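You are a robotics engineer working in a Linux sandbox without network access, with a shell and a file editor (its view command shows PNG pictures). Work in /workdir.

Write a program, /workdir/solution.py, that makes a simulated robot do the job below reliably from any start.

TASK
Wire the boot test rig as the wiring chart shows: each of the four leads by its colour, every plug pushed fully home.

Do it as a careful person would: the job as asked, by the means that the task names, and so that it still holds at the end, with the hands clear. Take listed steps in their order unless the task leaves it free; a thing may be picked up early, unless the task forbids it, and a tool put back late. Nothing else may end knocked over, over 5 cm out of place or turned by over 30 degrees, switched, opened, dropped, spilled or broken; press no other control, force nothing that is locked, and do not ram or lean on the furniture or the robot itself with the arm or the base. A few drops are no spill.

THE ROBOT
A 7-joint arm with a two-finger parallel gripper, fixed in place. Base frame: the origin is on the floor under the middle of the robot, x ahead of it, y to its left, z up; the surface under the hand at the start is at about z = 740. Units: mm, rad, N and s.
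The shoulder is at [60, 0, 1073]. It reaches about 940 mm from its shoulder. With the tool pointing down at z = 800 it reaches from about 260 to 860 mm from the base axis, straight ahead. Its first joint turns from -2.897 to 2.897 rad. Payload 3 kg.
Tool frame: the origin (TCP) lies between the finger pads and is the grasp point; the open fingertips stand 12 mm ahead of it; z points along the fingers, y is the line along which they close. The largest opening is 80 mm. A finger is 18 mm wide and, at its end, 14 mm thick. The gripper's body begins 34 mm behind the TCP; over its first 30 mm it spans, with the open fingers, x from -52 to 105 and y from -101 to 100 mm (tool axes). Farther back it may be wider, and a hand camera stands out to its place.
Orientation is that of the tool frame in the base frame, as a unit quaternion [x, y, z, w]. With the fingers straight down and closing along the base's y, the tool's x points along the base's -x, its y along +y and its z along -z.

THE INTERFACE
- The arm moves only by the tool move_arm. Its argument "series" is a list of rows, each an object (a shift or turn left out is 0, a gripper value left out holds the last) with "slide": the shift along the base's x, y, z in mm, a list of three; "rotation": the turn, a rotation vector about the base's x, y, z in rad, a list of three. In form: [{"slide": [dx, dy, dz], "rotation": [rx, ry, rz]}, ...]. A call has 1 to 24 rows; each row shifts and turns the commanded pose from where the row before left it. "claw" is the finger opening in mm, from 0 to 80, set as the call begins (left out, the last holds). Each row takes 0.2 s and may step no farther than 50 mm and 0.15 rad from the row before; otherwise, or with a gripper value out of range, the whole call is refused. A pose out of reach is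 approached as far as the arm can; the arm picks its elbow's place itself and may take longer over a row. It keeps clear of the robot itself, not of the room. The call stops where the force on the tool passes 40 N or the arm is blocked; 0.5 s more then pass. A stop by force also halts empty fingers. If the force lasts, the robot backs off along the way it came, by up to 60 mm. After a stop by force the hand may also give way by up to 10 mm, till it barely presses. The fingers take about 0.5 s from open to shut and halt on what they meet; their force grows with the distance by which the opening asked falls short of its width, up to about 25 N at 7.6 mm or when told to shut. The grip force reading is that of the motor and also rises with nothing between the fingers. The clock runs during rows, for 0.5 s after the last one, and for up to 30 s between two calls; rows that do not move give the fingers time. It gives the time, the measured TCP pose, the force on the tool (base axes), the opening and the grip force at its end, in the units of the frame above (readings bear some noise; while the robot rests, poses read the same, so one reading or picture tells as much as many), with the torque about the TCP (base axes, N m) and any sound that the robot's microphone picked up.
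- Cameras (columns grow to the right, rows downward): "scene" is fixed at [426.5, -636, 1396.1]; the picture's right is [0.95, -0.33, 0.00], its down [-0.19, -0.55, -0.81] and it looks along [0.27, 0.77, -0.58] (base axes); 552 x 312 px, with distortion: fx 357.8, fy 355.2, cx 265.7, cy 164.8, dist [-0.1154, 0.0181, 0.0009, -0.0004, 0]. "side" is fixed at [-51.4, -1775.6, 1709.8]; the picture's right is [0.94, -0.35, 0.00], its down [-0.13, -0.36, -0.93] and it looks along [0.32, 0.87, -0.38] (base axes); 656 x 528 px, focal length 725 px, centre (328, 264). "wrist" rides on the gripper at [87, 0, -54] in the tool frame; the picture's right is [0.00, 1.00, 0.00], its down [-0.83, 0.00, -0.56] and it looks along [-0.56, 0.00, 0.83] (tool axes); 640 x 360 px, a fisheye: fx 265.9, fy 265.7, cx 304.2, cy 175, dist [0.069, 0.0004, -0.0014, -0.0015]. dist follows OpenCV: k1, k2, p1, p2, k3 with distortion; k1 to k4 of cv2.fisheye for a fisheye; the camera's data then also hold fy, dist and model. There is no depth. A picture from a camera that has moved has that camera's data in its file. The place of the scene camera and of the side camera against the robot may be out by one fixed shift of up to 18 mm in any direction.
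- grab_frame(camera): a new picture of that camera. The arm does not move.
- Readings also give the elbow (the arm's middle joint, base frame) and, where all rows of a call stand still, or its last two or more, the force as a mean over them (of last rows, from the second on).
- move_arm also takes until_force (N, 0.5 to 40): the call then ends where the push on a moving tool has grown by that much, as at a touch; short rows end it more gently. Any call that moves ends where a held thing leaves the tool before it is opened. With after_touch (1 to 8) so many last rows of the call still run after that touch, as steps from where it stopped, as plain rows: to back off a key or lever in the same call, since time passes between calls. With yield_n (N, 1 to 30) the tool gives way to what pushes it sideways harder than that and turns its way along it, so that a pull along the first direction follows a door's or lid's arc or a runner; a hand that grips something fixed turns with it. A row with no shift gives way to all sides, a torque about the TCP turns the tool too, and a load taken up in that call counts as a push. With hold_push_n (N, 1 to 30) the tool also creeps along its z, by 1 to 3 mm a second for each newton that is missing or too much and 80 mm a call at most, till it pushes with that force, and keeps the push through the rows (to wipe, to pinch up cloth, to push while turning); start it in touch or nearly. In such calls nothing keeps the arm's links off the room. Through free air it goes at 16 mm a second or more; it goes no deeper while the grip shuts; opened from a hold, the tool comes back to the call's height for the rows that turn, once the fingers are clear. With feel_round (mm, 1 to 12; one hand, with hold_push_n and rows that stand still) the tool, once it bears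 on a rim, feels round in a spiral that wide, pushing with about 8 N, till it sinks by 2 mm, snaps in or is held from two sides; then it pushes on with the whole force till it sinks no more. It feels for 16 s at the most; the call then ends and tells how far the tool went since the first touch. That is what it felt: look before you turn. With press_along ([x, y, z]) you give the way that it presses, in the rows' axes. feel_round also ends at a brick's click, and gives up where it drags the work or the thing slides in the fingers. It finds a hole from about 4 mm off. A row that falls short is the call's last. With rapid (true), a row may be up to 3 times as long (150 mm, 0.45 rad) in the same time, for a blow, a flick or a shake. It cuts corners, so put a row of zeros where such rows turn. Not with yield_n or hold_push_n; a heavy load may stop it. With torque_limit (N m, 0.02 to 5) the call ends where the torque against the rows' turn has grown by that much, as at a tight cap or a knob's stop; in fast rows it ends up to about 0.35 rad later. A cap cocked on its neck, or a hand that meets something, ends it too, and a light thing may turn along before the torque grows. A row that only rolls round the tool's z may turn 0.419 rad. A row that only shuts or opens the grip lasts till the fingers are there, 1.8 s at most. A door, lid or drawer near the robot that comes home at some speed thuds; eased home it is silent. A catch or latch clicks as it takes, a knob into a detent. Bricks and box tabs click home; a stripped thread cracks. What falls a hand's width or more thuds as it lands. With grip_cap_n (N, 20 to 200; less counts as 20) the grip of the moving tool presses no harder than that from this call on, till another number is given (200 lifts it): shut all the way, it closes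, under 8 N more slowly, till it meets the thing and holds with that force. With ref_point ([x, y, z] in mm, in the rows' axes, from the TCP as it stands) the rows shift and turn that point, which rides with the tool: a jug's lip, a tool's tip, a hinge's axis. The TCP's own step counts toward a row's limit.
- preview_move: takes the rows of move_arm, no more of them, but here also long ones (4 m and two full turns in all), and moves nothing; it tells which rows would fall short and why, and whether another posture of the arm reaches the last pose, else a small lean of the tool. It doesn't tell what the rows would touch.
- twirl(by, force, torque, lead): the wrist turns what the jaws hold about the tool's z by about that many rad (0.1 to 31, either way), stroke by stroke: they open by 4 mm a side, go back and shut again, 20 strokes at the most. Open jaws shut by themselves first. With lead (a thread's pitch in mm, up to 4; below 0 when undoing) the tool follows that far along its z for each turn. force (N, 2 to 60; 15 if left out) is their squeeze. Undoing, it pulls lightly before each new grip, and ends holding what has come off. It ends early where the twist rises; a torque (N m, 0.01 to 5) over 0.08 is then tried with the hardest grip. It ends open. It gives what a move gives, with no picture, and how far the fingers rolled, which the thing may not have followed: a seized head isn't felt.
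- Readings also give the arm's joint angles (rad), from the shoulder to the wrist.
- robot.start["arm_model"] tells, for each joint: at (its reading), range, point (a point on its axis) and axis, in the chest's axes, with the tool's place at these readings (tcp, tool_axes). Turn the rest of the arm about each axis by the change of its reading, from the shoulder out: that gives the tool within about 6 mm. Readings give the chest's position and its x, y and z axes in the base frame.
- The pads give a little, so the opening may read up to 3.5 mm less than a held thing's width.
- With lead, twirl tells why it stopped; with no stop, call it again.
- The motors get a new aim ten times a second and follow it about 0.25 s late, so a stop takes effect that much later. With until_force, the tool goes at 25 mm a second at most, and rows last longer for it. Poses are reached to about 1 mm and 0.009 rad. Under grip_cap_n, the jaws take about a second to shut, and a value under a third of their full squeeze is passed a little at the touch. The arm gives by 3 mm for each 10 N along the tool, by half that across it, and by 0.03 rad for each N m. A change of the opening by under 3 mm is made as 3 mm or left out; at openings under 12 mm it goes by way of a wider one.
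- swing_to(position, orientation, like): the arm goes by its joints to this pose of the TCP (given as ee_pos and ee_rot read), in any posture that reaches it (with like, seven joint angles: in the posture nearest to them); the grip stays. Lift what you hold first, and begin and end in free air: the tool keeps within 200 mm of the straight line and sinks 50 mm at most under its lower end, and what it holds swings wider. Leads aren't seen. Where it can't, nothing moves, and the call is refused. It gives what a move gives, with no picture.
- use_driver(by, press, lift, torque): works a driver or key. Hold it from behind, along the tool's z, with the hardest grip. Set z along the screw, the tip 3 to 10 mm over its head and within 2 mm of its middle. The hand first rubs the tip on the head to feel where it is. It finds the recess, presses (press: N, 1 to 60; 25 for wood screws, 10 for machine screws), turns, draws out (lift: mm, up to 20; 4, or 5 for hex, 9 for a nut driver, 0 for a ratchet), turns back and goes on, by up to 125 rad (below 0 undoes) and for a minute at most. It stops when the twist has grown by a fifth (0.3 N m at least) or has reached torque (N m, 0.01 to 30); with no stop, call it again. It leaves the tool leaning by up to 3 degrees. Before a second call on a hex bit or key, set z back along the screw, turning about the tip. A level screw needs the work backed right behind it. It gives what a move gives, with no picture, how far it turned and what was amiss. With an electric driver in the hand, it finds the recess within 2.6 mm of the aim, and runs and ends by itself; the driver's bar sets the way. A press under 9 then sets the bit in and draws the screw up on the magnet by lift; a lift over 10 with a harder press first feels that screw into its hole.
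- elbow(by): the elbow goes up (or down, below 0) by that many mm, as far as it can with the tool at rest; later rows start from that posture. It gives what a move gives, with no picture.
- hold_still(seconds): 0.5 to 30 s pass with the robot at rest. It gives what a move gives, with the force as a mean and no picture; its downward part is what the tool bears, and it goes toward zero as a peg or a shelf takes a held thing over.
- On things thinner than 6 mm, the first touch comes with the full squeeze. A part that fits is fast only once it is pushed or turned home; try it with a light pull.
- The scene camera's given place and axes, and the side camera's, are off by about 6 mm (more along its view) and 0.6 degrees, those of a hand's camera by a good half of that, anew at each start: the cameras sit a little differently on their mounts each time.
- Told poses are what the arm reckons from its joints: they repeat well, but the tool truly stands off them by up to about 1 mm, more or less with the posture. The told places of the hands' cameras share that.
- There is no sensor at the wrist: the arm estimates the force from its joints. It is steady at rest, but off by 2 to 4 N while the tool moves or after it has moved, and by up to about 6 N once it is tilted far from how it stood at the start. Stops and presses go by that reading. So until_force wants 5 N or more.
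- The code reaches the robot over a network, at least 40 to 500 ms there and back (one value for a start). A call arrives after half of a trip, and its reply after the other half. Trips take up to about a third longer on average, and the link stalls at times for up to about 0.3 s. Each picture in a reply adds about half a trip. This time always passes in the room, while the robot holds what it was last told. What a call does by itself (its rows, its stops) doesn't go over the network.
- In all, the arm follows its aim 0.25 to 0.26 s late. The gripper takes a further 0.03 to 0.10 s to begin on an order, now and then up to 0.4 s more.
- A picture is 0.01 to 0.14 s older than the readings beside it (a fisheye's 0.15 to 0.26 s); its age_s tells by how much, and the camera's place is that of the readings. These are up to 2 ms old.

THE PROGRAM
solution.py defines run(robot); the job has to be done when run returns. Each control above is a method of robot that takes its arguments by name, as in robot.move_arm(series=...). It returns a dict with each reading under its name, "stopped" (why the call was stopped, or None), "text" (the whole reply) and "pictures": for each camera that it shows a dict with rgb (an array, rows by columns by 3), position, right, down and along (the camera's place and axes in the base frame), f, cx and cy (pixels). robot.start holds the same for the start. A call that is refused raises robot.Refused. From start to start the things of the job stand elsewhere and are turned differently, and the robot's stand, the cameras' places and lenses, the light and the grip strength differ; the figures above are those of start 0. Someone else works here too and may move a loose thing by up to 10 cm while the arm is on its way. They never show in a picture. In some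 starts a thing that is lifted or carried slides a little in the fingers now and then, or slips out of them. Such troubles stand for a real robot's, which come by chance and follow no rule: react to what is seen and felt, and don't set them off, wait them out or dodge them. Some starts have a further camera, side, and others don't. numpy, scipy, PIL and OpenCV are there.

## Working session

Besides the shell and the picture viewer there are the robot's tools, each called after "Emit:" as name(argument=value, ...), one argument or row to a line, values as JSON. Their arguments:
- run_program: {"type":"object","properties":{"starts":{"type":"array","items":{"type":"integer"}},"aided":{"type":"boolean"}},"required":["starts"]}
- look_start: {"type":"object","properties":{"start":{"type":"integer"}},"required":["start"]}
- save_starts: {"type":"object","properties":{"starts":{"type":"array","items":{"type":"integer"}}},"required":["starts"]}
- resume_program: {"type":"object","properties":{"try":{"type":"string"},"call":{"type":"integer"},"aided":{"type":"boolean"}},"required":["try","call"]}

Start 0 reads:
time: 0.0
ee_pos: [403.7, -76.5, 1060.9]
ee_rot: [-0.001, 1.0, 0.0, 0.001]
wrist_force: [0.0, 0.0, 0.0]
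moment: [0.0, 0.0, 0.0]
gripper_width: 80.1
gripper_force: 0.2
joint angles: [-0.192, -0.609, -0.026, 2.679, -0.017, 1.07, -0.206]
elbow: [-50.9, 19.0, 1379.0]
chest position: [-0.1, -0.0, 1073.1]
chest axes: [[1.0, 0.0, 0.0], [0.0, 1.0, 0.0], [0.0, 0.0, 1.0]]
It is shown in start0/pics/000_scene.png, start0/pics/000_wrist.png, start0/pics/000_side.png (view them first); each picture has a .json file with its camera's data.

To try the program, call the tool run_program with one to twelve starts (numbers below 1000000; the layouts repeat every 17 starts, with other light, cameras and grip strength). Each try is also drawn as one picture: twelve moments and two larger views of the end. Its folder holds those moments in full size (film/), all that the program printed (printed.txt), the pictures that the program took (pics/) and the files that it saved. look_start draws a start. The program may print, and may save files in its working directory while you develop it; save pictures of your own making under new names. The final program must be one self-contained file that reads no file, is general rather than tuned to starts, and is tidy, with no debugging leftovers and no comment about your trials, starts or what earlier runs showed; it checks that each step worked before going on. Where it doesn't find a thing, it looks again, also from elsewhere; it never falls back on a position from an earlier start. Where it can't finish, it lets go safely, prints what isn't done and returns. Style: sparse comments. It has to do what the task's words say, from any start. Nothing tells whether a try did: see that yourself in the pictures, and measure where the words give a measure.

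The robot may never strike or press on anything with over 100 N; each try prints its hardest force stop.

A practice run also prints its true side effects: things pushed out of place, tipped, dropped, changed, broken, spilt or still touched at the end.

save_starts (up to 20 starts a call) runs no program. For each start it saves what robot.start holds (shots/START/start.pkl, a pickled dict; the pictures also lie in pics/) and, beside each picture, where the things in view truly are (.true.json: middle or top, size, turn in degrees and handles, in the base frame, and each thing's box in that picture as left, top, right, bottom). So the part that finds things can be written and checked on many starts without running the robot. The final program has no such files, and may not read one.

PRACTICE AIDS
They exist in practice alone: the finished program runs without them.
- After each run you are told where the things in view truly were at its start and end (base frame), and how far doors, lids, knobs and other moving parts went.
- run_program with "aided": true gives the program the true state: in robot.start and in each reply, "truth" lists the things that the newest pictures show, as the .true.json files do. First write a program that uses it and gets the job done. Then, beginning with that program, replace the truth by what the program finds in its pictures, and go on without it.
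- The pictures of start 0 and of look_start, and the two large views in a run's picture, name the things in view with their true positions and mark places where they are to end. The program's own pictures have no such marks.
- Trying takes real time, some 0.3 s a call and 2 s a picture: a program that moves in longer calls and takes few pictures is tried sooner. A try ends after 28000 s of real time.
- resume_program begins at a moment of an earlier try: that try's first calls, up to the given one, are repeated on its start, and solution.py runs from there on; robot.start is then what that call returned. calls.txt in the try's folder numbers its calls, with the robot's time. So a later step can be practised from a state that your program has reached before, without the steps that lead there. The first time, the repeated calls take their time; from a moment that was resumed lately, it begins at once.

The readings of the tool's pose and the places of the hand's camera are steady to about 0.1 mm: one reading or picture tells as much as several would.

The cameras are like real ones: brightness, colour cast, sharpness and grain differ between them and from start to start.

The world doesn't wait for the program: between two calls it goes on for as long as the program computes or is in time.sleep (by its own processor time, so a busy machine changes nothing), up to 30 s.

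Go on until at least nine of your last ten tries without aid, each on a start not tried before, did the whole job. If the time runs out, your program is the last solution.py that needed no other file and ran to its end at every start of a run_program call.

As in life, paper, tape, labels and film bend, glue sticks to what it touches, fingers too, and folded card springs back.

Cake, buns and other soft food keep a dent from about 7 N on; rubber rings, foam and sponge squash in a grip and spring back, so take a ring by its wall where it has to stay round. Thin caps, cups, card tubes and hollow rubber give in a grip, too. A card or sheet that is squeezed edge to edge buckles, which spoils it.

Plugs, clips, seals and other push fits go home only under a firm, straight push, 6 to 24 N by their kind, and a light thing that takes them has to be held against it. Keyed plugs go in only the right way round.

```bash
cd /workdir; ls -laR . | head -50; for f in start0/pics/*.json; do echo $f; cat $f; echo; done; nproc; free -g; python3 -c "import cv2, scipy, numpy, sys; print(cv2.__version__, scipy.__version__, numpy.__version__, sys.version)"
```

```text
.:
total 16
drwxr-xr-x  4 agent agent 4096 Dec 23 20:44 .
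drwxr-xr-x 22 root  root  4096 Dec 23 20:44 ..
drwxr-xr-x  2 agent agent 4096 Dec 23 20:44 pics
drwxr-xr-x  3 agent agent 4096 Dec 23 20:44 start0

./pics:
total 8
drwxr-xr-x 2 agent agent 4096 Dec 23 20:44 .
drwxr-xr-x 4 agent agent 4096 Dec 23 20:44 ..

./start0:
total 12
drwxr-xr-x 3 agent agent 4096 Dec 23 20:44 .
drwxr-xr-x 4 agent agent 4096 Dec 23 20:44 ..
drwxr-xr-x 2 agent agent 4096 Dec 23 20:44 pics

./start0/pics:
total 956
drwxr-xr-x 2 agent agent   4096 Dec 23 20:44 .
drwxr-xr-x 3 agent agent   4096 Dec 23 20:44 ..
-rw-r--r-- 1 agent agent    275 Jan  1  1970 000_scene.json
-rw-r--r-- 1 agent agent 250420 Jan  1  1970 000_scene.png
-rw-r--r-- 1 agent agent    198 Jan  1  1970 000_side.json
-rw-r--r-- 1 agent agent 440604 Jan  1  1970 000_side.png
-rw-r--r-- 1 agent agent    268 Jan  1  1970 000_wrist.json
-rw-r--r-- 1 agent agent 258501 Jan  1  1970 000_wrist.png
start0/pics/000_scene.json
{"position": [426.5, -636.0, 1396.1], "right": [0.9455, -0.3256, 0.0], "down": [-0.1892, -0.5495, -0.8138], "along": [0.265, 0.7695, -0.5811], "f": 357.8, "cx": 265.7, "cy": 164.8, "fy": 355.2, "dist": [-0.1154, 0.0181, 0.0009, -0.0004, 0], "model": "radial", "age_s": 0.056}
start0/pics/000_side.json
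{"position": [-51.4, -1775.6, 1709.8], "right": [0.9373, -0.3486, 0.0], "down": [-0.1322, -0.3553, -0.9254], "along": [0.3226, 0.8673, -0.3791], "f": 725.3, "cx": 328.0, "cy": 264.0, "age_s": 0.054}
start0/pics/000_wrist.json
{"position": [315.7, -75.4, 1115.2], "right": [-0.0025, 1.0, -0.0012], "down": [0.8265, 0.0027, 0.563], "along": [0.563, 0.0003, -0.8265], "f": 265.9, "cx": 304.2, "cy": 175.0, "fy": 265.7, "dist": [0.069, 0.0004, -0.0014, -0.0015], "model": "fisheye", "age_s": 0.202}
2
               total        used        free      shared  buff/cache   available
Mem:               3           0           3           0           0           3
Swap:              0           0           0
4.12.0 1.16.1 2.3.5 3.13.15 (main, Aug  5 2026, 12:25:43) [GCC 15.3.0]
```

View /workdir/start0/pics/000_scene.png

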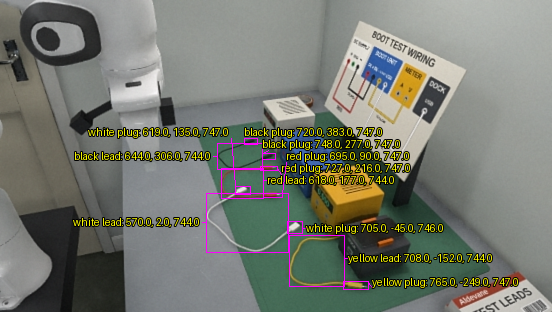

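View /workdir/start0/pics/000_wrist.png

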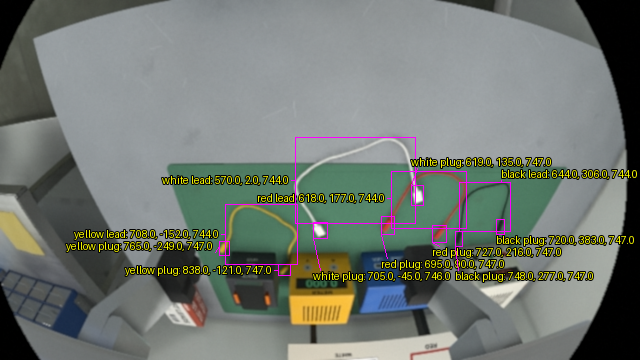

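View /workdir/start0/pics/000_side.png

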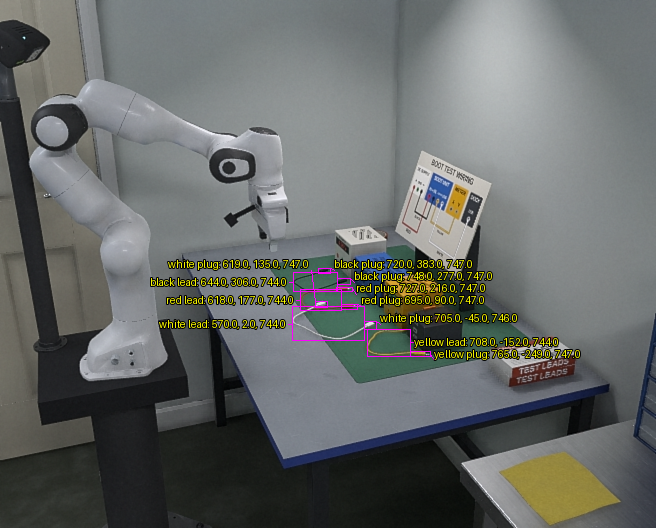

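Emit:
save_starts(
  starts=[0,1,2,3,4,5,6,7,8,9,10,11,12,13,14,15,16],
)

```text
shots/0: start.pkl, pics/000_scene.true.json, pics/000_wrist.true.json, pics/000_side.true.json
shots/1: start.pkl, pics/000_scene.true.json, pics/000_wrist.true.json, pics/000_side.true.json
shots/2: start.pkl, pics/000_scene.true.json, pics/000_wrist.true.json, pics/000_side.true.json
shots/3: start.pkl, pics/000_scene.true.json, pics/000_wrist.true.json, pics/000_side.true.json
shots/4: start.pkl, pics/000_scene.true.json, pics/000_wrist.true.json, pics/000_side.true.json
shots/5: start.pkl, pics/000_scene.true.json, pics/000_wrist.true.json, pics/000_side.true.json
shots/6: start.pkl, pics/000_scene.true.json, pics/000_wrist.true.json, pics/000_side.true.json
shots/7: start.pkl, pics/000_scene.true.json, pics/000_wrist.true.json, pics/000_side.true.json
shots/8: start.pkl, pics/000_scene.true.json, pics/000_wrist.true.json, pics/000_side.true.json
shots/9: start.pkl, pics/000_scene.true.json, pics/000_wrist.true.json, pics/000_side.true.json
shots/10: start.pkl, pics/000_scene.true.json, pics/000_wrist.true.json, pics/000_side.true.json
shots/11: start.pkl, pics/000_scene.true.json, pics/000_wrist.true.json, pics/000_side.true.json
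shots/12: start.pkl, pics/000_scene.true.json, pics/000_wrist.true.json, pics/000_side.true.json
shots/13: start.pkl, pics/000_scene.true.json, pics/000_wrist.true.json, pics/000_side.true.json
shots/14: start.pkl, pics/000_scene.true.json, pics/000_wrist.true.json, pics/000_side.true.json
shots/15: start.pkl, pics/000_scene.true.json, pics/000_wrist.true.json, pics/000_side.true.json
shots/16: start.pkl, pics/000_scene.true.json, pics/000_wrist.true.json, pics/000_side.true.json
```

```bash
cd /workdir; ls shots/0 shots/0/pics; cat shots/0/pics/000_wrist.true.json; echo; cat shots/0/pics/000_scene.true.json; python3 -c "
import pickle
s=pickle.load(open('shots/0/start.pkl','rb'))
for k,v in s.items():
    if k=='pictures':
        for c,p in v.items(): print(c,{a:(b if a!='rgb' else b.shape) for a,b in p.items()})
    else: print(k,v)
"
```

```text
shots/0:
pics
start.pkl

shots/0/pics:
000_scene.json
000_scene.png
000_scene.true.json
000_side.json
000_side.png
000_side.true.json
000_wrist.json
000_wrist.png
000_wrist.true.json
{"time_s": 0.0, "things": [{"name": "red lead", "centre": [618.0, 177.0, 744.0], "corners": [[602.0, 233.0, 744.0], [576.0, 133.0, 744.0], [672.0, 96.0, 747.0], [703.0, 222.0, 747.0]], "top_z": 747.0, "box": [391, 171, 466, 228]}, {"name": "red plug", "centre": [727.0, 216.0, 747.0], "size": [11.0, 11.0, 53.0], "yaw": -104.0, "tilt": 90, "foot_top_z": [742.0, 753.0], "box": [432, 225, 446, 242]}, {"name": "red plug", "centre": [695.0, 90.0, 747.0], "size": [11.0, 11.0, 53.0], "yaw": -104.0, "tilt": 90, "foot_top_z": [742.0, 753.0], "box": [381, 216, 394, 234]}, {"name": "black lead", "centre": [644.0, 306.0, 744.0], "corners": [[697.0, 377.0, 747.0], [599.0, 340.0, 744.0], [626.0, 252.0, 744.0], [724.0, 271.0, 747.0]], "top_z": 747.0, "box": [459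, 182, 510, 231]}, {"name": "black plug", "centre": [720.0, 383.0, 747.0], "size": [11.0, 11.0, 53.0], "yaw": -75.0, "tilt": 90, "foot_top_z": [742.0, 753.0], "box": [496, 219, 504, 234]}, {"name": "black plug", "centre": [748.0, 277.0, 747.0], "size": [11.0, 11.0, 53.0], "yaw": -75.0, "tilt": 90, "foot_top_z": [742.0, 753.0], "box": [455, 231, 462, 246]}, {"name": "yellow lead", "centre": [708.0, -152.0, 744.0], "corners": [[718.0, -91.0, 744.0], [646.0, -187.0, 744.0], [744.0, -237.0, 747.0], [817.0, -109.0, 747.0]], "top_z": 747.0, "box": [225, 204, 297, 264]}, {"name": "yellow plug", "centre": [838.0, -121.0, 747.0], "size": [11.0, 11.0, 53.0], "yaw": -119.0, "tilt": 90, "foot_top_z": [742.0, 753.0], "box": [278, 264, 290, 275]}, {"name": "yellow plug", "centre": [765.0, -249.0, 747.0], "size": [11.0, 11.0, 53.0], "yaw": -119.0, "tilt": 90, "foot_top_z": [742.0, 753.0], "box": [219, 241, 229, 255]}, {"name": "white lead", "centre": [570.0, 2.0, 744.0], "corners": [[600.0, 126.0, 748.0], [510.0, 73.0, 743.0], [592.0, -87.0, 744.0], [685.0, -54.0, 746.0]], "top_z": 748.0, "box": [295, 137, 415, 223]}, {"name": "white plug", "centre": [619.0, 135.0, 747.0], "size": [16.0, 9.0, 48.0], "yaw": -65.0, "tilt": 87, "foot_top_z": [741.0, 753.0], "box": [411, 185, 423, 205]}, {"name": "white plug", "centre": [705.0, -45.0, 746.0], "size": [16.0, 9.0, 48.0], "yaw": -65.0, "tilt": 90, "foot_top_z": [742.0, 751.0], "box": [313, 222, 327, 238]}]}
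{"time_s": 0.0, "things": [{"name": "red lead", "centre": [618.0, 177.0, 744.0], "corners": [[602.0, 233.0, 744.0], [576.0, 133.0, 744.0], [672.0, 96.0, 747.0], [703.0, 222.0, 747.0]], "top_z": 747.0, "box": [221, 168, 263, 198]}, {"name": "red plug", "centre": [727.0, 216.0, 747.0], "size": [11.0, 11.0, 53.0], "yaw": -104.0, "tilt": 90, "foot_top_z": [742.0, 753.0], "box": [260, 166, 277, 170]}, {"name": "red plug", "centre": [695.0, 90.0, 747.0], "size": [11.0, 11.0, 53.0], "yaw": -104.0, "tilt": 90, "foot_top_z": [742.0, 753.0], "box": [263, 193, 282, 197]}, {"name": "black lead", "centre": [644.0, 306.0, 744.0], "corners": [[697.0, 377.0, 747.0], [599.0, 340.0, 744.0], [626.0, 252.0, 744.0], [724.0, 271.0, 747.0]], "top_z": 747.0, "box": [217, 143, 262, 169]}, {"name": "black plug", "centre": [720.0, 383.0, 747.0], "size": [11.0, 11.0, 53.0], "yaw": -75.0, "tilt": 90, "foot_top_z": [742.0, 753.0], "box": [244, 138, 257, 144]}, {"name": "black plug", "centre": [748.0, 277.0, 747.0], "size": [11.0, 11.0, 53.0], "yaw": -75.0, "tilt": 90, "foot_top_z": [742.0, 753.0], "box": [262, 153, 275, 159]}, {"name": "yellow lead", "centre": [708.0, -152.0, 744.0], "corners": [[718.0, -91.0, 744.0], [646.0, -187.0, 744.0], [744.0, -237.0, 747.0], [817.0, -109.0, 747.0]], "top_z": 747.0, "box": [289, 235, 344, 286]}, {"name": "yellow plug", "centre": [838.0, -121.0, 747.0], "size": [11.0, 11.0, 53.0], "yaw": -119.0, "tilt": 90, "foot_top_z": [742.0, 753.0]}, {"name": "yellow plug", "centre": [765.0, -249.0, 747.0], "size": [11.0, 11.0, 53.0], "yaw": -119.0, "tilt": 90, "foot_top_z": [742.0, 753.0], "box": [343, 281, 368, 289]}, {"name": "white lead", "centre": [570.0, 2.0, 744.0], "corners": [[600.0, 126.0, 748.0], [510.0, 73.0, 743.0], [592.0, -87.0, 744.0], [685.0, -54.0, 746.0]],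 "top_z": 748.0, "box": [206, 193, 288, 252]}, {"name": "white plug", "centre": [619.0, 135.0, 747.0], "size": [16.0, 9.0, 48.0], "yaw": -65.0, "tilt": 87, "foot_top_z": [741.0, 753.0], "box": [235, 186, 250, 194]}, {"name": "white plug", "centre": [705.0, -45.0, 746.0], "size": [16.0, 9.0, 48.0], "yaw": -65.0, "tilt": 90, "foot_top_z": [742.0, 751.0], "box": [287, 221, 302, 233]}]}stopped None
text time: 0.0
ee_pos: [403.7, -76.5, 1060.9]
ee_rot: [-0.001, 1.0, 0.0, 0.001]
wrist_force: [0.0, 0.0, 0.0]
moment: [0.0, 0.0, 0.0]
gripper_width: 80.1
gripper_force: 0.2
joint angles: [-0.192, -0.609, -0.026, 2.679, -0.017, 1.07, -0.206]
elbow: [-50.9, 19.0, 1379.0]
chest position: [-0.1, -0.0, 1073.1]
chest axes: [[1.0, 0.0, 0.0], [0.0, 1.0, 0.0], [0.0, 0.0, 1.0]]
time 0.0
ee_pos [403.7, -76.5, 1060.9]
ee_rot [-0.001, 1.0, 0.0, 0.001]
wrist_force [0.0, 0.0, 0.0]
moment [0.0, 0.0, 0.0]
gripper_width 80.1
gripper_force 0.2
joint angles [-0.192, -0.609, -0.026, 2.679, -0.017, 1.07, -0.206]
elbow [-50.9, 19.0, 1379.0]
chest position [-0.1, -0.0, 1073.1]
chest axes [[1.0, 0.0, 0.0], [0.0, 1.0, 0.0], [0.0, 0.0, 1.0]]
scene {'position': array([ 426.5, -636. , 1396.1]), 'right': array([ 0.9455, -0.3256,  0.    ]), 'down': array([-0.1892, -0.5495, -0.8138]), 'along': array([ 0.265 ,  0.7695, -0.5811]), 'f': 357.8, 'cx': 265.7, 'cy': 164.8, 'fy': 355.2, 'dist': array([-0.1154,  0.0181,  0.0009, -0.0004,  0.    ]), 'model': 'radial', 'age_s': 0.056, 'rgb': (312, 552, 3)}
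wrist {'position': array([ 315.7,  -75.4, 1115.2]), 'right': array([-0.0025,  1.    , -0.0012]), 'down': array([0.8265, 0.0027, 0.563 ]), 'along': array([ 5.630e-01,  3.000e-04, -8.265e-01]), 'f': 265.9, 'cx': 304.2, 'cy': 175.0, 'fy': 265.7, 'dist': array([ 0.069 ,  0.0004, -0.0014, -0.0015]), 'model': 'fisheye', 'age_s': 0.202, 'rgb': (360, 640, 3)}
side {'position': array([  -51.4, -1775.6,  1709.8]), 'right': array([ 0.9373, -0.3486,  0.    ]), 'down': array([-0.1322, -0.3553, -0.9254]), 'along': array([ 0.3226,  0.8673, -0.3791]), 'f': 725.3, 'cx': 328.0, 'cy': 264.0, 'age_s': 0.054, 'rgb': (528, 656, 3)}
arm_model {'at': [-0.19181, -0.6086, -0.02531, 2.67908, -0.0171, 1.06954, -0.20612], 'range': [[-2.86234, 2.86234], [-1.72788, 1.72788], [-2.86234, 2.86234], [0.10472, 3.03687], [-2.86234, 2.86234], [-0.57596, 3.12414], [-3.64774, 2.07694]], 'point': [[60.0, 0.0, 0.0], [60.0, 0.0, 0.0], [-117.4, 34.5, 259.2], [-51.3, 19.5, 306.4], [317.1, -58.4, 194.8], [317.1, -58.4, 194.8], [403.4, -76.4, 88.0]], 'axis': [[0.0, 0.0, 1.0], [0.1907, 0.9817, 0.0], [-0.5613, 0.109, 0.8204], [0.2111, 0.9774, 0.0145], [0.8594, -0.1785, -0.4791], [0.2031, 0.9792, -0.0005], [0.0015, -0.0008, -1.0]], 'slides': [False, False, False, False, False, False, False], 'tcp': [403.6, -76.5, -12.0], 'tool_axes': [[-1.0, -0.0017, -0.0015], [-0.0017, 1.0, -0.0008], [0.0015, -0.0008, -1.0]]}
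```

```bash
cd /workdir; mkdir -p v; cat > mont.py <<'E'
import sys, cv2, numpy as np
def mont(files, cols, out, scale=1.0, crop=None, labels=None):
    ims=[]
    for i,f in enumerate(files):
        im=cv2.imread(f) if isinstance(f,str) else f.copy()
        if crop: im=im[crop[1]:crop[3],crop[0]:crop[2]]
        if scale!=1: im=cv2.resize(im,None,fx=scale,fy=scale,interpolation=cv2.INTER_CUBIC)
        im=np.ascontiguousarray(im)
        if labels: cv2.putText(im,str(labels[i]),(4,16),0,0.55,(0,255,255),2)
        ims.append(im)
    h=max(i.shape[0] for i in ims); w=max(i.shape[1] for i in ims)
    rows=(len(ims)+cols-1)//cols
    M=np.zeros((rows*h,cols*w,3),np.uint8)
    for i,im in enumerate(ims):
        M[(i//cols)*h:(i//cols)*h+im.shape[0],(i%cols)*w:(i%cols)*w+im.shape[1]]=im
    cv2.imwrite(out,M)
E
python3 -c "
from mont import *
mont([f'shots/{i}/pics/000_scene.png' for i in range(9)],3,'v/a.png',labels=range(9))
mont([f'shots/{i}/pics/000_scene.png' for i in range(9,17)],3,'v/b.png',labels=range(9,17))
mont([f'shots/{i}/pics/000_wrist.png' for i in range(9)],3,'v/c.png',labels=range(9))
mont([f'shots/{i}/pics/000_wrist.png' for i in range(9,17)],3,'v/d.png',labels=range(9,17))
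"
```

```text
(no output)
```

View /workdir/v/a.png

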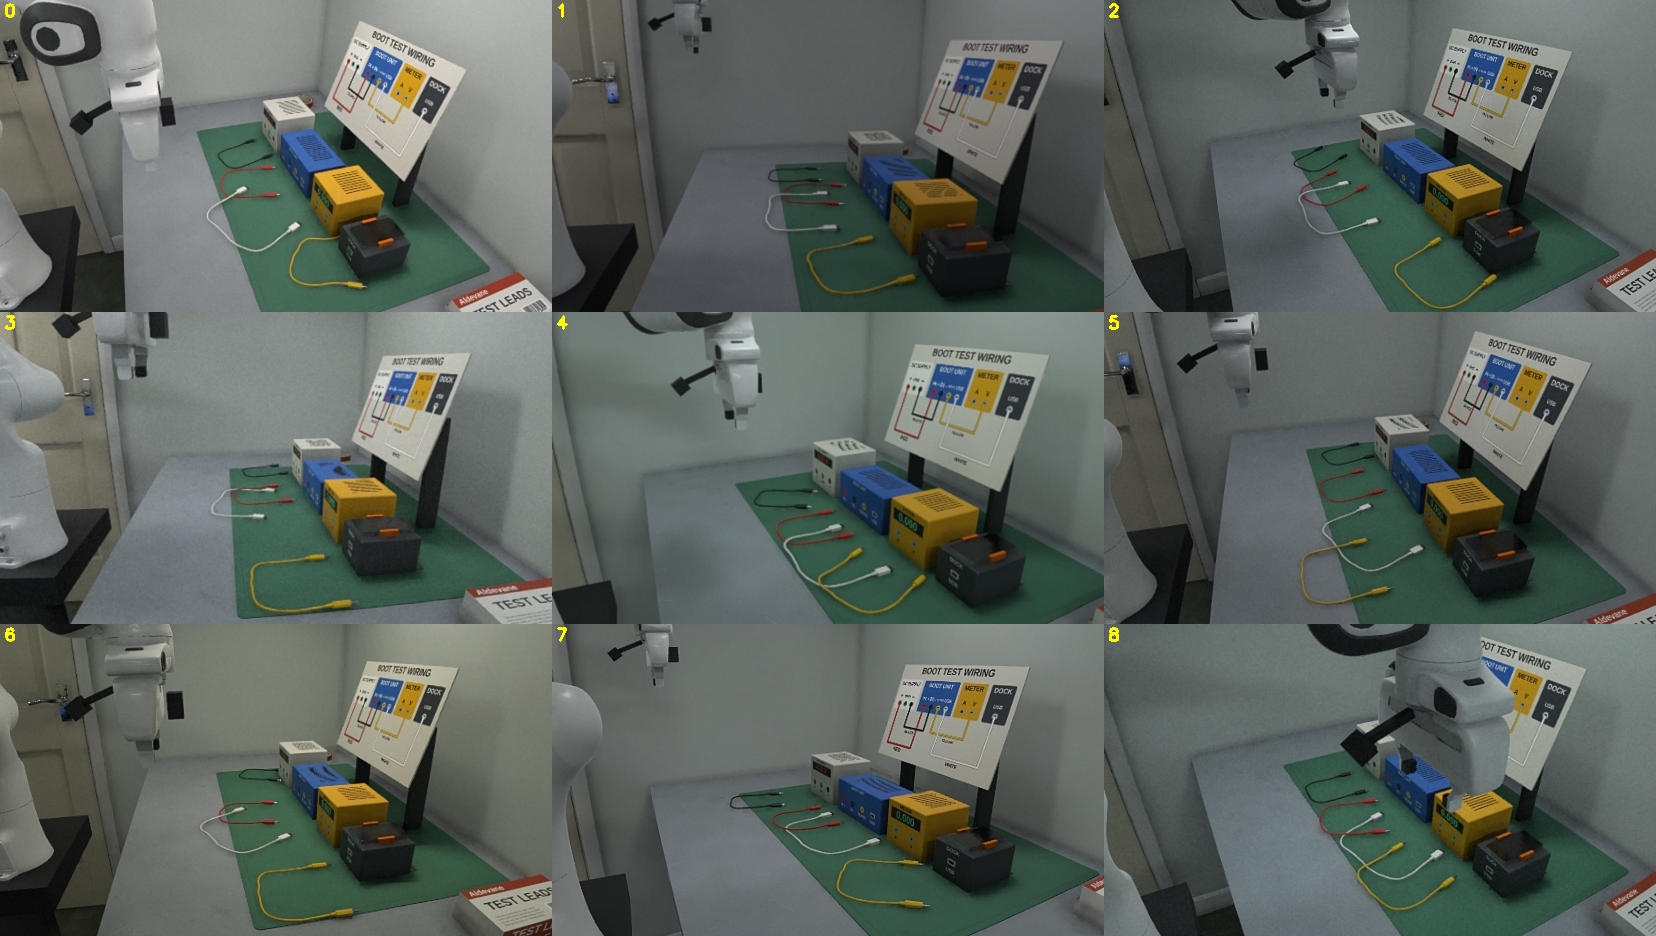

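View /workdir/v/b.png

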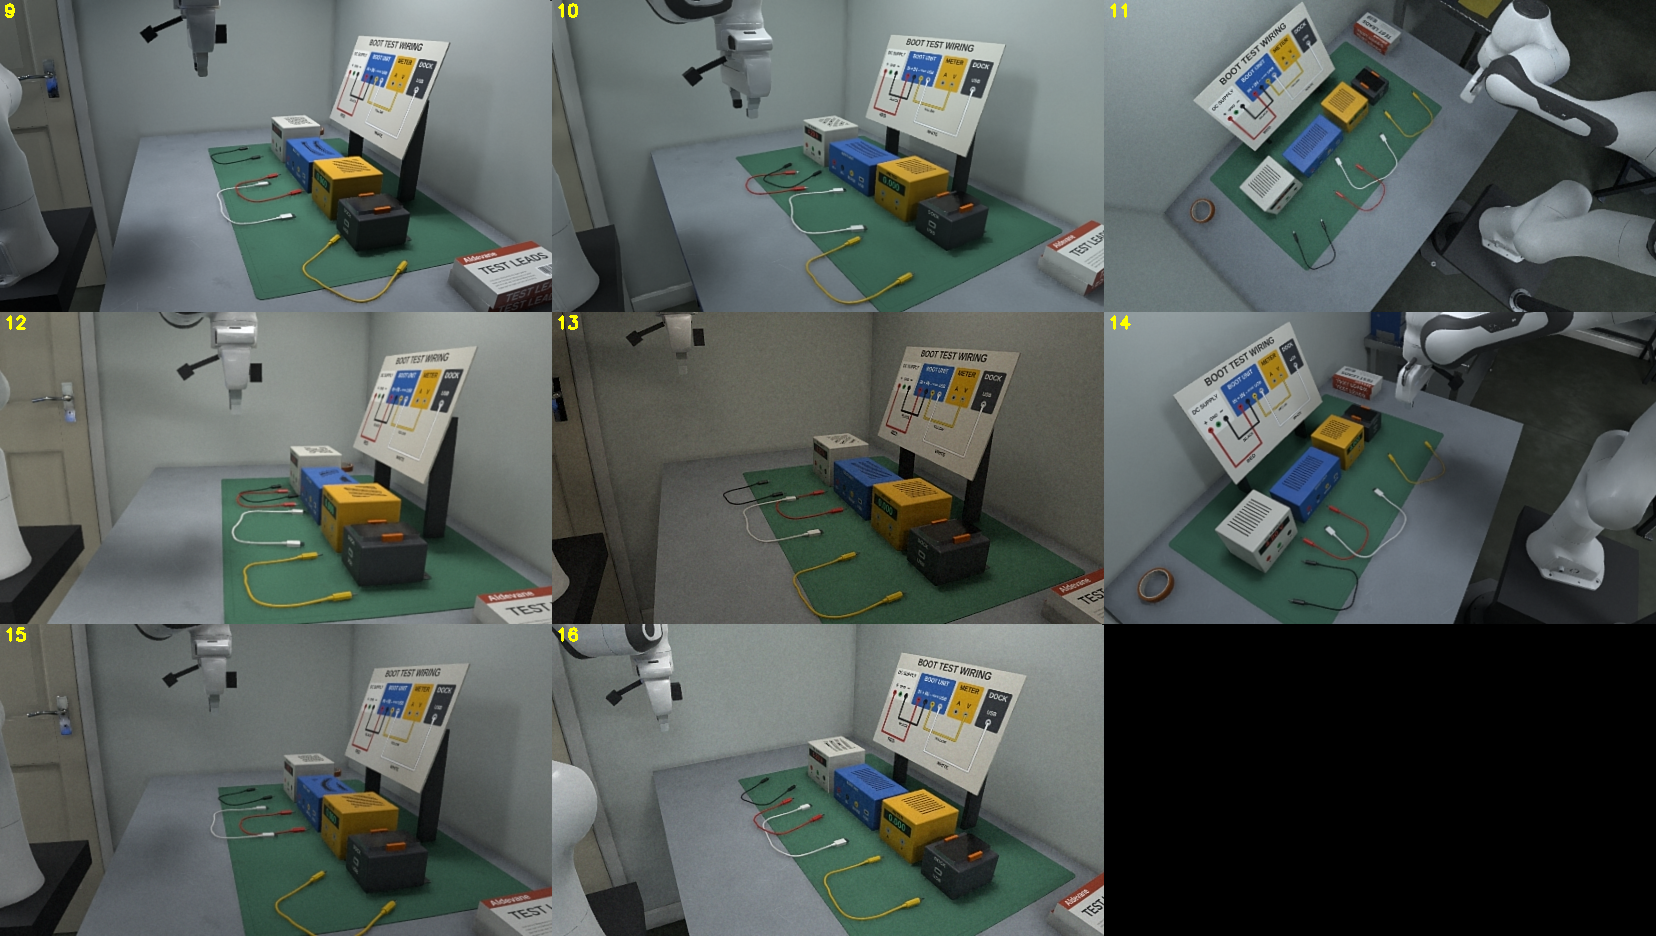

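View /workdir/v/c.png

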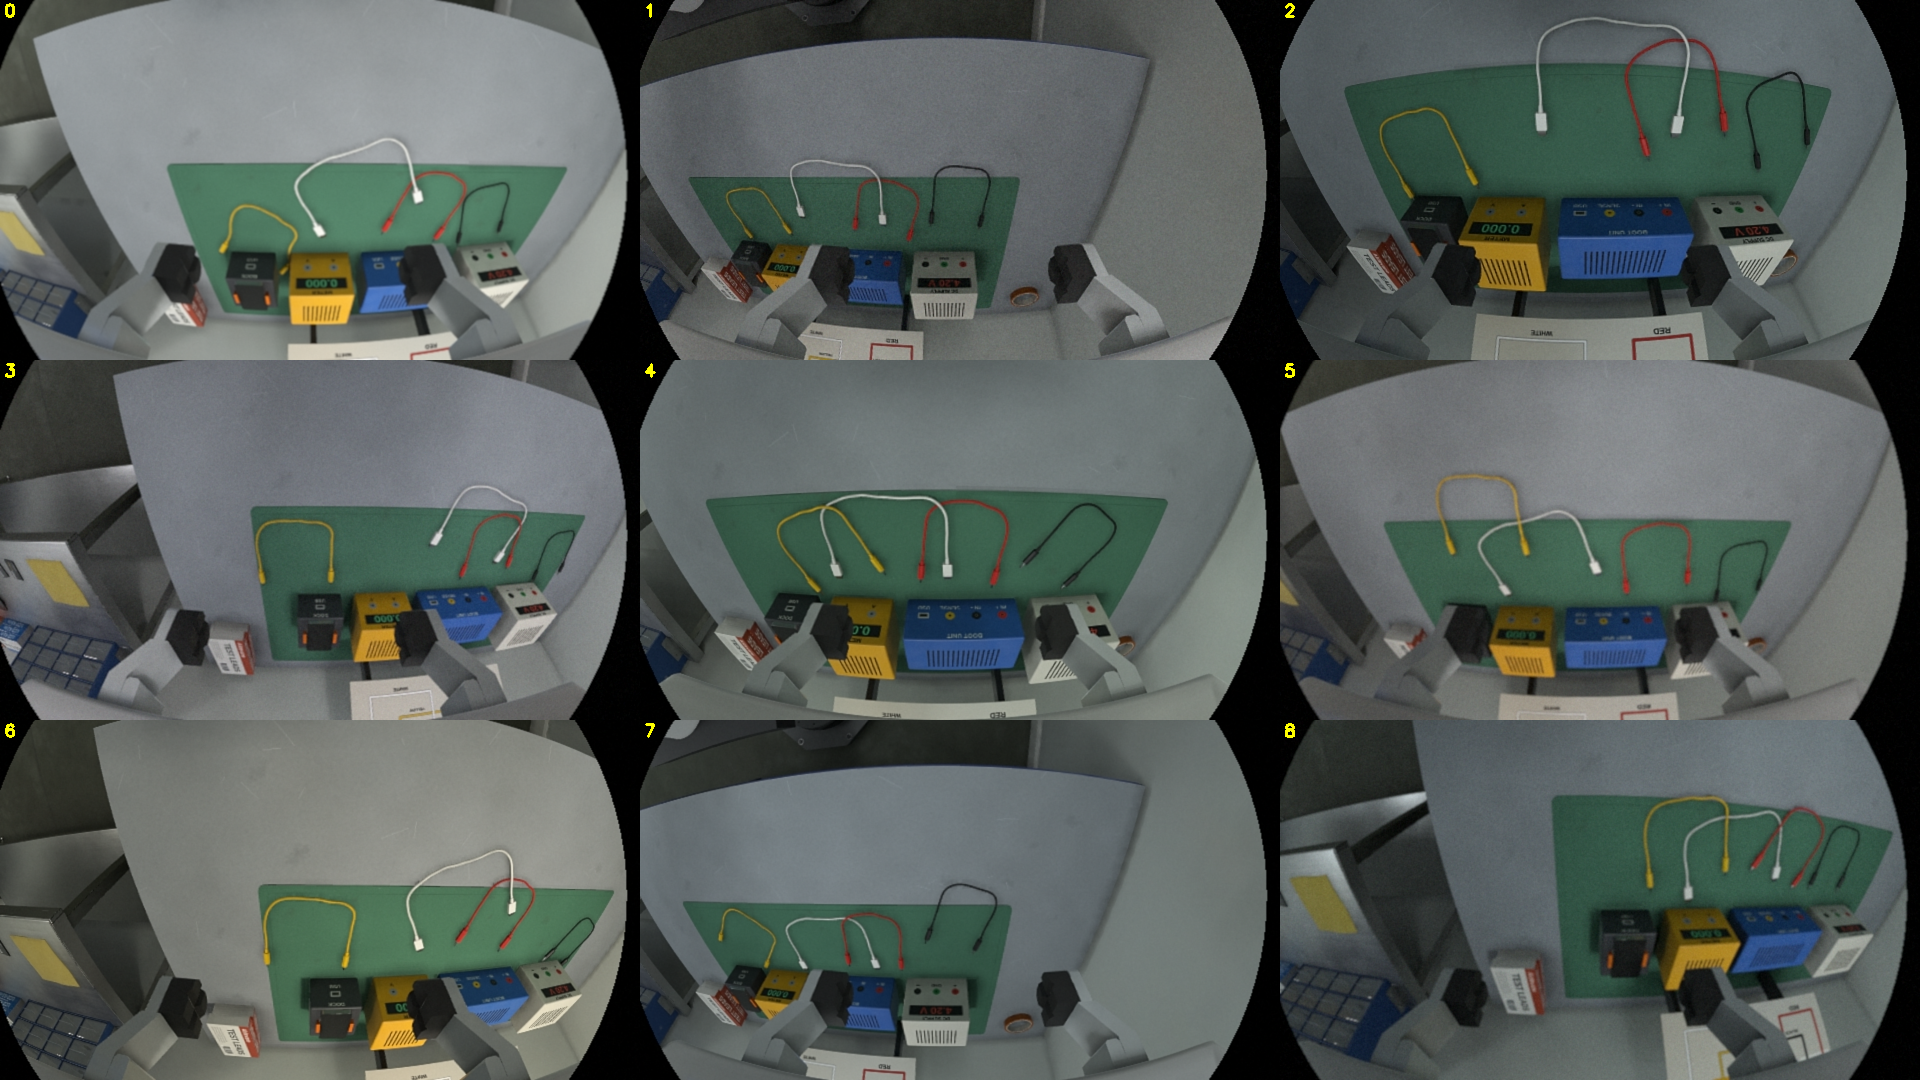

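View /workdir/v/d.png

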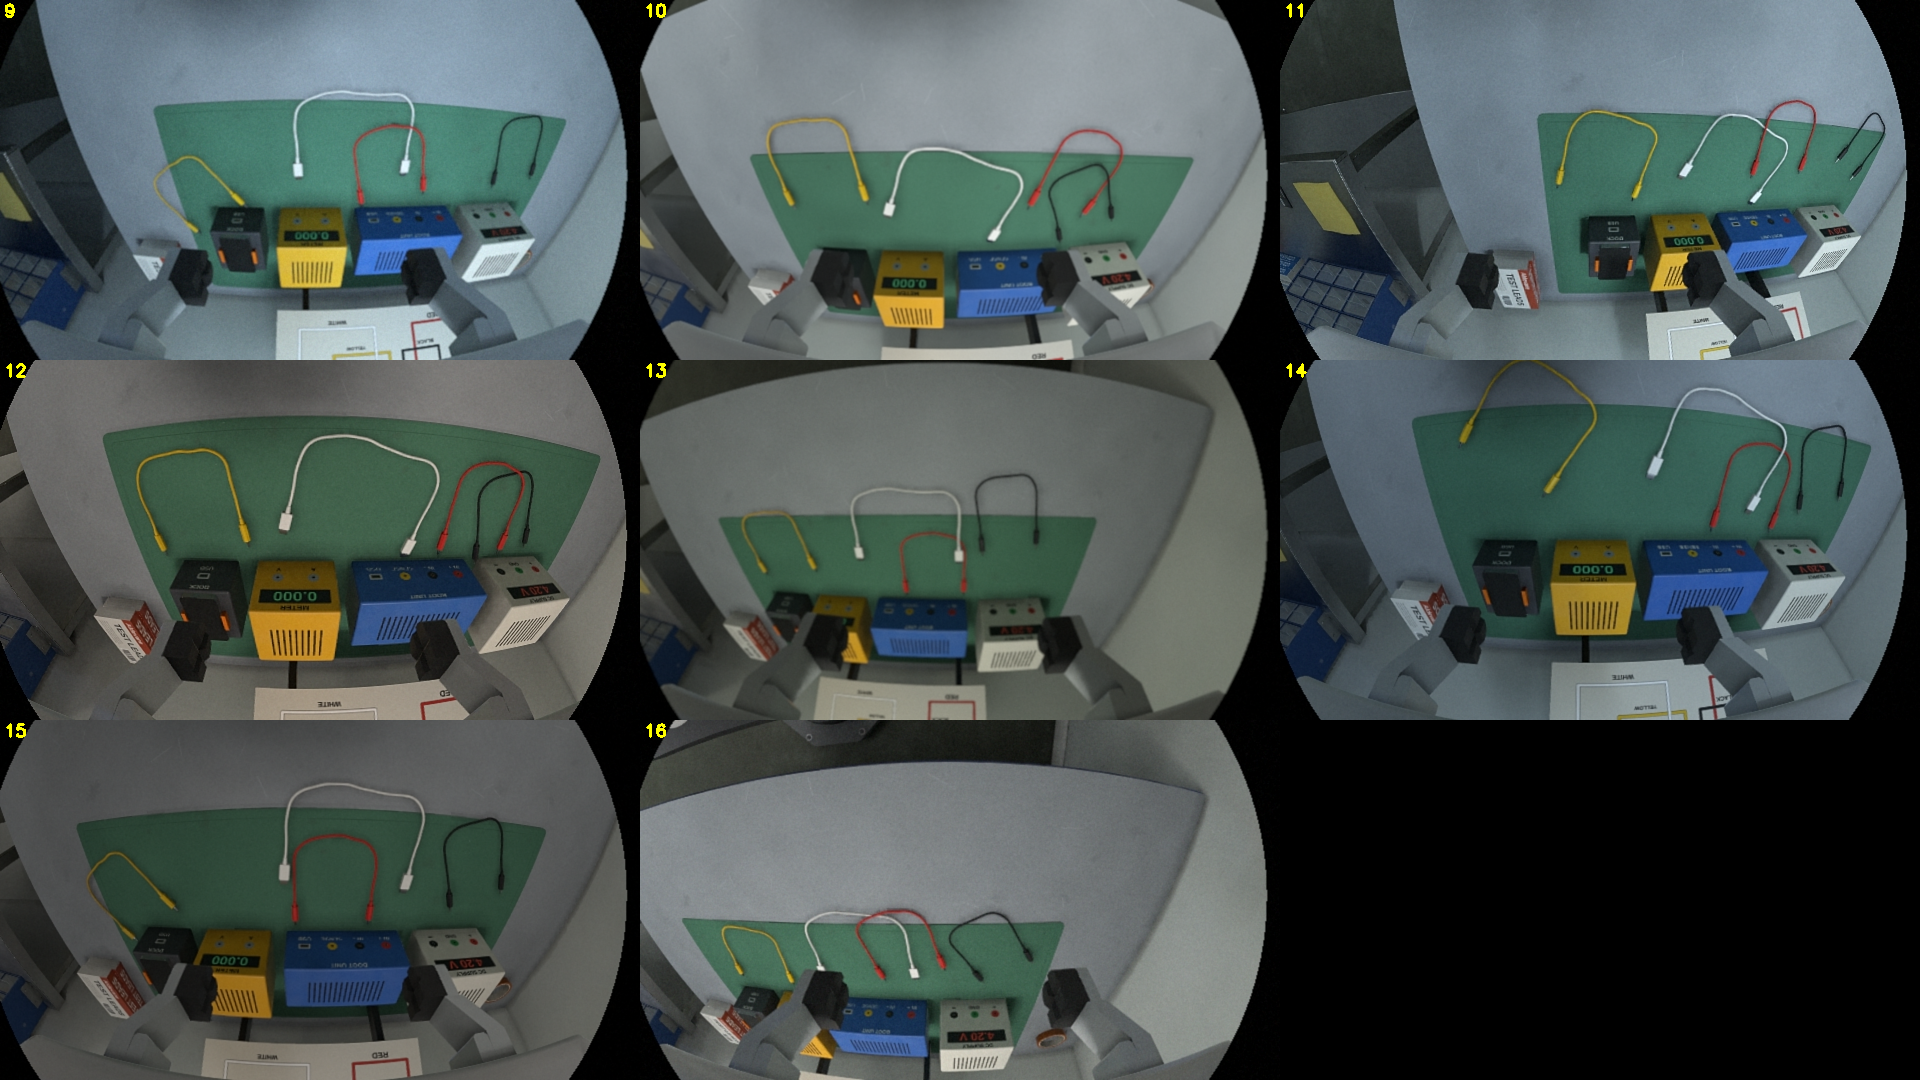

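```bash
cd /workdir; python3 -c "
from mont import *
import json,pickle
ims=[]
for i,c in [(4,(320,20,510,180)),(7,(310,25,500,185)),(10,(300,20,490,180)),(14,(50,0,240,180)),(11,(80,0,270,160)),(16,(310,20,500,180))]:
    im=cv2.imread(f'shots/{i}/pics/000_scene.png')[c[1]:c[3],c[0]:c[2]]
    ims.append(im)
mont(ims,3,'v/a.png',scale=3)
for i in range(17):
    s=pickle.load(open(f'shots/{i}/start.pkl','rb'))
    t={}
    for c in ['wrist','scene','side']:
        try: 
            for th in json.load(open(f'shots/{i}/pics/000_{c}.true.json'))['things']: t[(th['name'],tuple(th['centre']))]=th
        except: pass
    print(i,s['ee_pos'],s['ee_rot'],s['chest position'],list(s['pictures']), s['pictures']['wrist']['f'], s['pictures']['wrist']['cx'], s['pictures']['wrist']['dist'])
    print('   ',[(th['name'][:3],[int(x) for x in th['centre']],int(th['yaw']),th.get('tilt')) for th in t.values() if 'plug' in th['name']], set(th['name'] for th in t.values() if 'plug' not in th['name'] and 'lead' not in th['name']))
"
```

```text
0 [403.7, -76.5, 1060.9] [-0.001, 1.0, 0.0, 0.001] [-0.1, -0.0, 1073.1] ['scene', 'wrist', 'side'] 265.9 304.2 [ 0.069   0.0004 -0.0014 -0.0015]
    [('red', [727, 216, 747], -104, 90), ('red', [695, 90, 747], -104, 90), ('bla', [720, 383, 747], -75, 90), ('bla', [748, 277, 747], -75, 90), ('yel', [838, -121, 747], -119, 90), ('yel', [765, -249, 747], -119, 90), ('whi', [619, 135, 747], -65, 87), ('whi', [705, -45, 746], -65, 90)] set()
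1 [286.9, 468.3, 1121.0] [0.0, 1.0, 0.0, 0.0] [-0.1, 0.1, 1072.9] ['scene', 'wrist', 'side'] 265.9 304.2 [ 0.069   0.0004 -0.0014 -0.0015]
    [('red', [668, 384, 747], -106, 90), ('red', [633, 259, 747], -106, 90), ('bla', [622, 547, 747], -96, 90), ('bla', [611, 437, 747], -96, 90), ('yel', [661, 65, 747], -78, 90), ('yel', [693, -81, 747], -78, 90), ('whi', [613, 327, 746], -95, 90), ('whi', [597, 128, 746], -95, 90)] set()
2 [519.2, 186.7, 1052.7] [0.002, 1.0, 0.0, -0.001] [-0.1, 0.2, 1073.2] ['scene', 'wrist', 'side'] 265.9 304.2 [ 0.069   0.0004 -0.0014 -0.0015]
    [('red', [582, 405, 747], -69, 90), ('red', [629, 283, 747], -69, 90), ('bla', [600, 591, 747], -61, 90), ('bla', [652, 495, 747], -61, 90), ('yel', [685, 0, 747], -77, 90), ('yel', [718, -146, 747], -77, 90), ('whi', [588, 328, 746], -91, 90), ('whi', [586, 128, 746], -91, 90)] set()
3 [366.1, -170.1, 1114.8] [0.0, 1.0, 0.0, 0.0] [0.1, 0.1, 1073.1] ['scene', 'wrist', 'side'] 265.9 304.2 [ 0.069   0.0004 -0.0014 -0.0015]
    [('red', [644, 337, 747], -81, 90), ('red', [667, 205, 747], -88, 90), ('bla', [681, 579, 746], -80, 88), ('bla', [701, 470, 747], -80, 90), ('yel', [672, -112, 747], -88, 90), ('yel', [677, -262, 747], -88, 90), ('whi', [625, 296, 746], -106, 90), ('whi', [572, 103, 746], -105, 90)] set()
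4 [433.2, 219.0, 1032.2] [0.0, 1.0, 0.0, 0.0] [-0.1, -0.0, 1072.9] ['scene', 'wrist', 'side'] 265.9 304.2 [ 0.069   0.0004 -0.0014 -0.0015]
    [('red', [670, 310, 747], -96, 90), ('red', [656, 181, 747], -96, 90), ('bla', [683, 460, 747], -121, 90), ('bla', [626, 366, 747], -121, 90), ('yel', [641, 106, 747], -66, 90), ('yel', [699, -31, 747], -66, 90), ('whi', [649, 226, 746], -88, 90), ('whi', [653, 26, 746], -88, 90)] set()
5 [357.3, 138.0, 1078.1] [0.0, 1.0, 0.0, 0.0] [-0.0, 0.0, 1073.0] ['scene', 'wrist', 'side'] 265.9 304.2 [ 0.069   0.0004 -0.0014 -0.0015]
    [('red', [641, 355, 747], -80, 90), ('red', [664, 227, 747], -80, 90), ('bla', [680, 552, 747], -78, 90), ('bla', [703, 445, 747], -78, 90), ('yel', [561, 32, 748], -86, 86), ('yel', [562, -118, 747], -88, 90), ('whi', [607, 162, 746], -71, 90), ('whi', [672, -28, 746], -71, 90)] set()
6 [419.1, -244.6, 1041.2] [0.0, 1.0, -0.001, 0.0] [-0.2, 0.0, 1073.1] ['scene', 'wrist', 'side'] 265.9 304.2 [ 0.069   0.0004 -0.0014 -0.0015]
    [('red', [691, 184, 747], -102, 90), ('red', [664, 57, 747], -102, 90), ('bla', [797, 473, 747], -116, 90), ('bla', [748, 375, 747], -116, 90), ('yel', [723, -168, 747], -93, 90), ('yel', [716, -318, 747], -93, 90), ('whi', [594, 148, 747], -63, 89), ('whi', [679, -31, 746], -64, 90)] set()
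7 [284.9, 481.6, 1107.6] [-0.001, 1.0, 0.0, 0.0] [0.1, 0.1, 1072.8] ['scene', 'wrist', 'side'] 265.9 304.2 [ 0.069   0.0004 -0.0014 -0.0015]
    [('red', [673, 383, 747], -93, 90), ('red', [663, 254, 747], -95, 90), ('bla', [611, 555, 747], -107, 90), ('bla', [579, 449, 747], -107, 90), ('yel', [706, -2, 747], -127, 90), ('yel', [615, -121, 747], -127, 90), ('whi', [672, 320, 746], -84, 90), ('whi', [692, 121, 746], -84, 90)] set()
8 [492.5, -169.9, 1113.7] [0.0, 1.0, 0.0, 0.0] [-0.0, -0.1, 1073.0] ['scene', 'wrist', 'side'] 265.9 304.2 [ 0.069   0.0004 -0.0014 -0.0015]
    [('red', [656, 301, 747], -108, 90), ('red', [614, 172, 748], -111, 89), ('bla', [658, 463, 747], -93, 90), ('bla', [652, 353, 747], -93, 90), ('yel', [623, 102, 747], -77, 90), ('yel', [660, -45, 747], -78, 90), ('whi', [635, 232, 746], -78, 90), ('whi', [687, 37, 746], -75, 90)] set()
9 [456.1, 47.9, 1100.1] [0.0, 1.0, 0.0, 0.0] [0.0, 0.1, 1073.0] ['scene', 'wrist', 'side'] 265.9 304.2 [ 0.069   0.0004 -0.0014 -0.0015]
    [('red', [670, 285, 747], -76, 90), ('red', [701, 159, 747], -76, 90), ('bla', [634, 565, 747], -77, 90), ('bla', [658, 457, 747], -77, 90), ('yel', [706, -85, 747], -55, 90), ('yel', [792, -208, 747], -55, 90), ('whi', [626, 235, 746], -88, 90), ('whi', [633, 35, 746], -88, 90)] set()
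10 [449.9, 22.4, 1034.7] [0.0, 1.0, 0.0, 0.0] [0.1, 0.1, 1073.0] ['scene', 'wrist', 'side'] 265.9 304.2 [ 0.069   0.0004 -0.0014 -0.0015]
    [('red', [666, 291, 747], -110, 90), ('red', [641, 176, 747], -104, 90), ('bla', [683, 352, 748], -63, 88), ('bla', [737, 252, 747], -67, 90), ('yel', [630, -111, 747], -84, 90), ('yel', [645, -261, 747], -84, 90), ('whi', [728, 118, 746], -109, 90), ('whi', [663, -72, 746], -109, 90)] set()
11 [436.6, -188.0, 1096.7] [0.0, 1.0, 0.0, 0.0] [-0.1, 0.1, 1072.9] ['scene', 'wrist', 'side'] 265.9 304.2 [ 0.069   0.0004 -0.0014 -0.0015]
    [('red', [600, 281, 747], -86, 90), ('red', [610, 152, 748], -86, 89), ('bla', [621, 503, 747], -117, 90), ('bla', [571, 405, 747], -117, 90), ('yel', [663, -92, 747], -103, 90), ('yel', [628, -238, 747], -103, 90), ('whi', [684, 186, 746], -111, 90), ('whi', [612, -1, 746], -111, 90)] set()
12 [537.0, 75.7, 1031.0] [0.0, 1.0, 0.0, 0.0] [-0.1, -0.0, 1073.0] ['scene', 'wrist', 'side'] 265.9 304.2 [ 0.069   0.0004 -0.0014 -0.0015]
    [('red', [693, 428, 747], -90, 90), ('red', [691, 299, 747], -90, 90), ('bla', [680, 483, 747], -71, 90), ('bla', [715, 378, 747], -74, 90), ('yel', [674, -16, 747], -83, 90), ('yel', [694, -165, 747], -83, 90), ('whi', [698, 241, 746], -103, 90), ('whi', [651, 46, 746], -103, 90)] set()
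13 [396.9, 210.0, 1118.0] [0.002, 1.0, 0.001, -0.002] [0.2, -0.1, 1073.0] ['scene', 'wrist', 'side'] 265.9 304.2 [ 0.069   0.0004 -0.0014 -0.0015]
    [('red', [734, 252, 747], -88, 90), ('red', [737, 122, 747], -88, 90), ('bla', [602, 391, 747], -80, 90), ('bla', [621, 283, 747], -80, 90), ('yel', [675, -87, 747], -82, 90), ('yel', [694, -236, 747], -82, 90), ('whi', [644, 238, 747], -87, 87), ('whi', [639, 33, 746], -91, 90)] set()
14 [546.7, -55.0, 1069.5] [-0.001, 1.0, 0.0, 0.001] [0.1, 0.0, 1073.0] ['scene', 'wrist', 'side'] 265.9 304.2 [ 0.069   0.0004 -0.0014 -0.0015]
    [('red', [685, 304, 747], -91, 90), ('red', [684, 174, 747], -91, 90), ('bla', [608, 459, 747], -71, 90), ('bla', [643, 354, 747], -71, 90), ('yel', [625, -104, 747], -125, 90), ('yel', [538, -227, 747], -125, 90), ('whi', [647, 244, 747], -106, 90), ('whi', [590, 53, 746], -107, 90)] set()
15 [489.1, 184.1, 1053.2] [0.0, 1.0, 0.0, 0.0] [0.1, 0.1, 1072.9] ['scene', 'wrist', 'side'] 265.9 304.2 [ 0.069   0.0004 -0.0014 -0.0015]
    [('red', [686, 296, 747], -89, 90), ('red', [688, 166, 747], -89, 90), ('bla', [619, 548, 747], -68, 90), ('bla', [659, 446, 747], -68, 90), ('yel', [665, -63, 747], -56, 90), ('yel', [749, -187, 747], -56, 90), ('whi', [620, 350, 746], -94, 90), ('whi', [604, 151, 746], -94, 90)] set()
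16 [292.3, 400.4, 1037.4] [0.0, 1.0, 0.0, 0.001] [0.2, -0.1, 1072.9] ['scene', 'wrist', 'side'] 265.9 304.2 [ 0.069   0.0004 -0.0014 -0.0015]
    [('red', [595, 395, 747], -75, 90), ('red', [631, 270, 747], -74, 90), ('bla', [584, 563, 747], -59, 90), ('bla', [642, 469, 747], -59, 90), ('yel', [666, 47, 747], -94, 90), ('yel', [656, -103, 747], -94, 90), ('whi', [625, 340, 746], -84, 90), ('whi', [628, 141, 746], -90, 90)] set()
```

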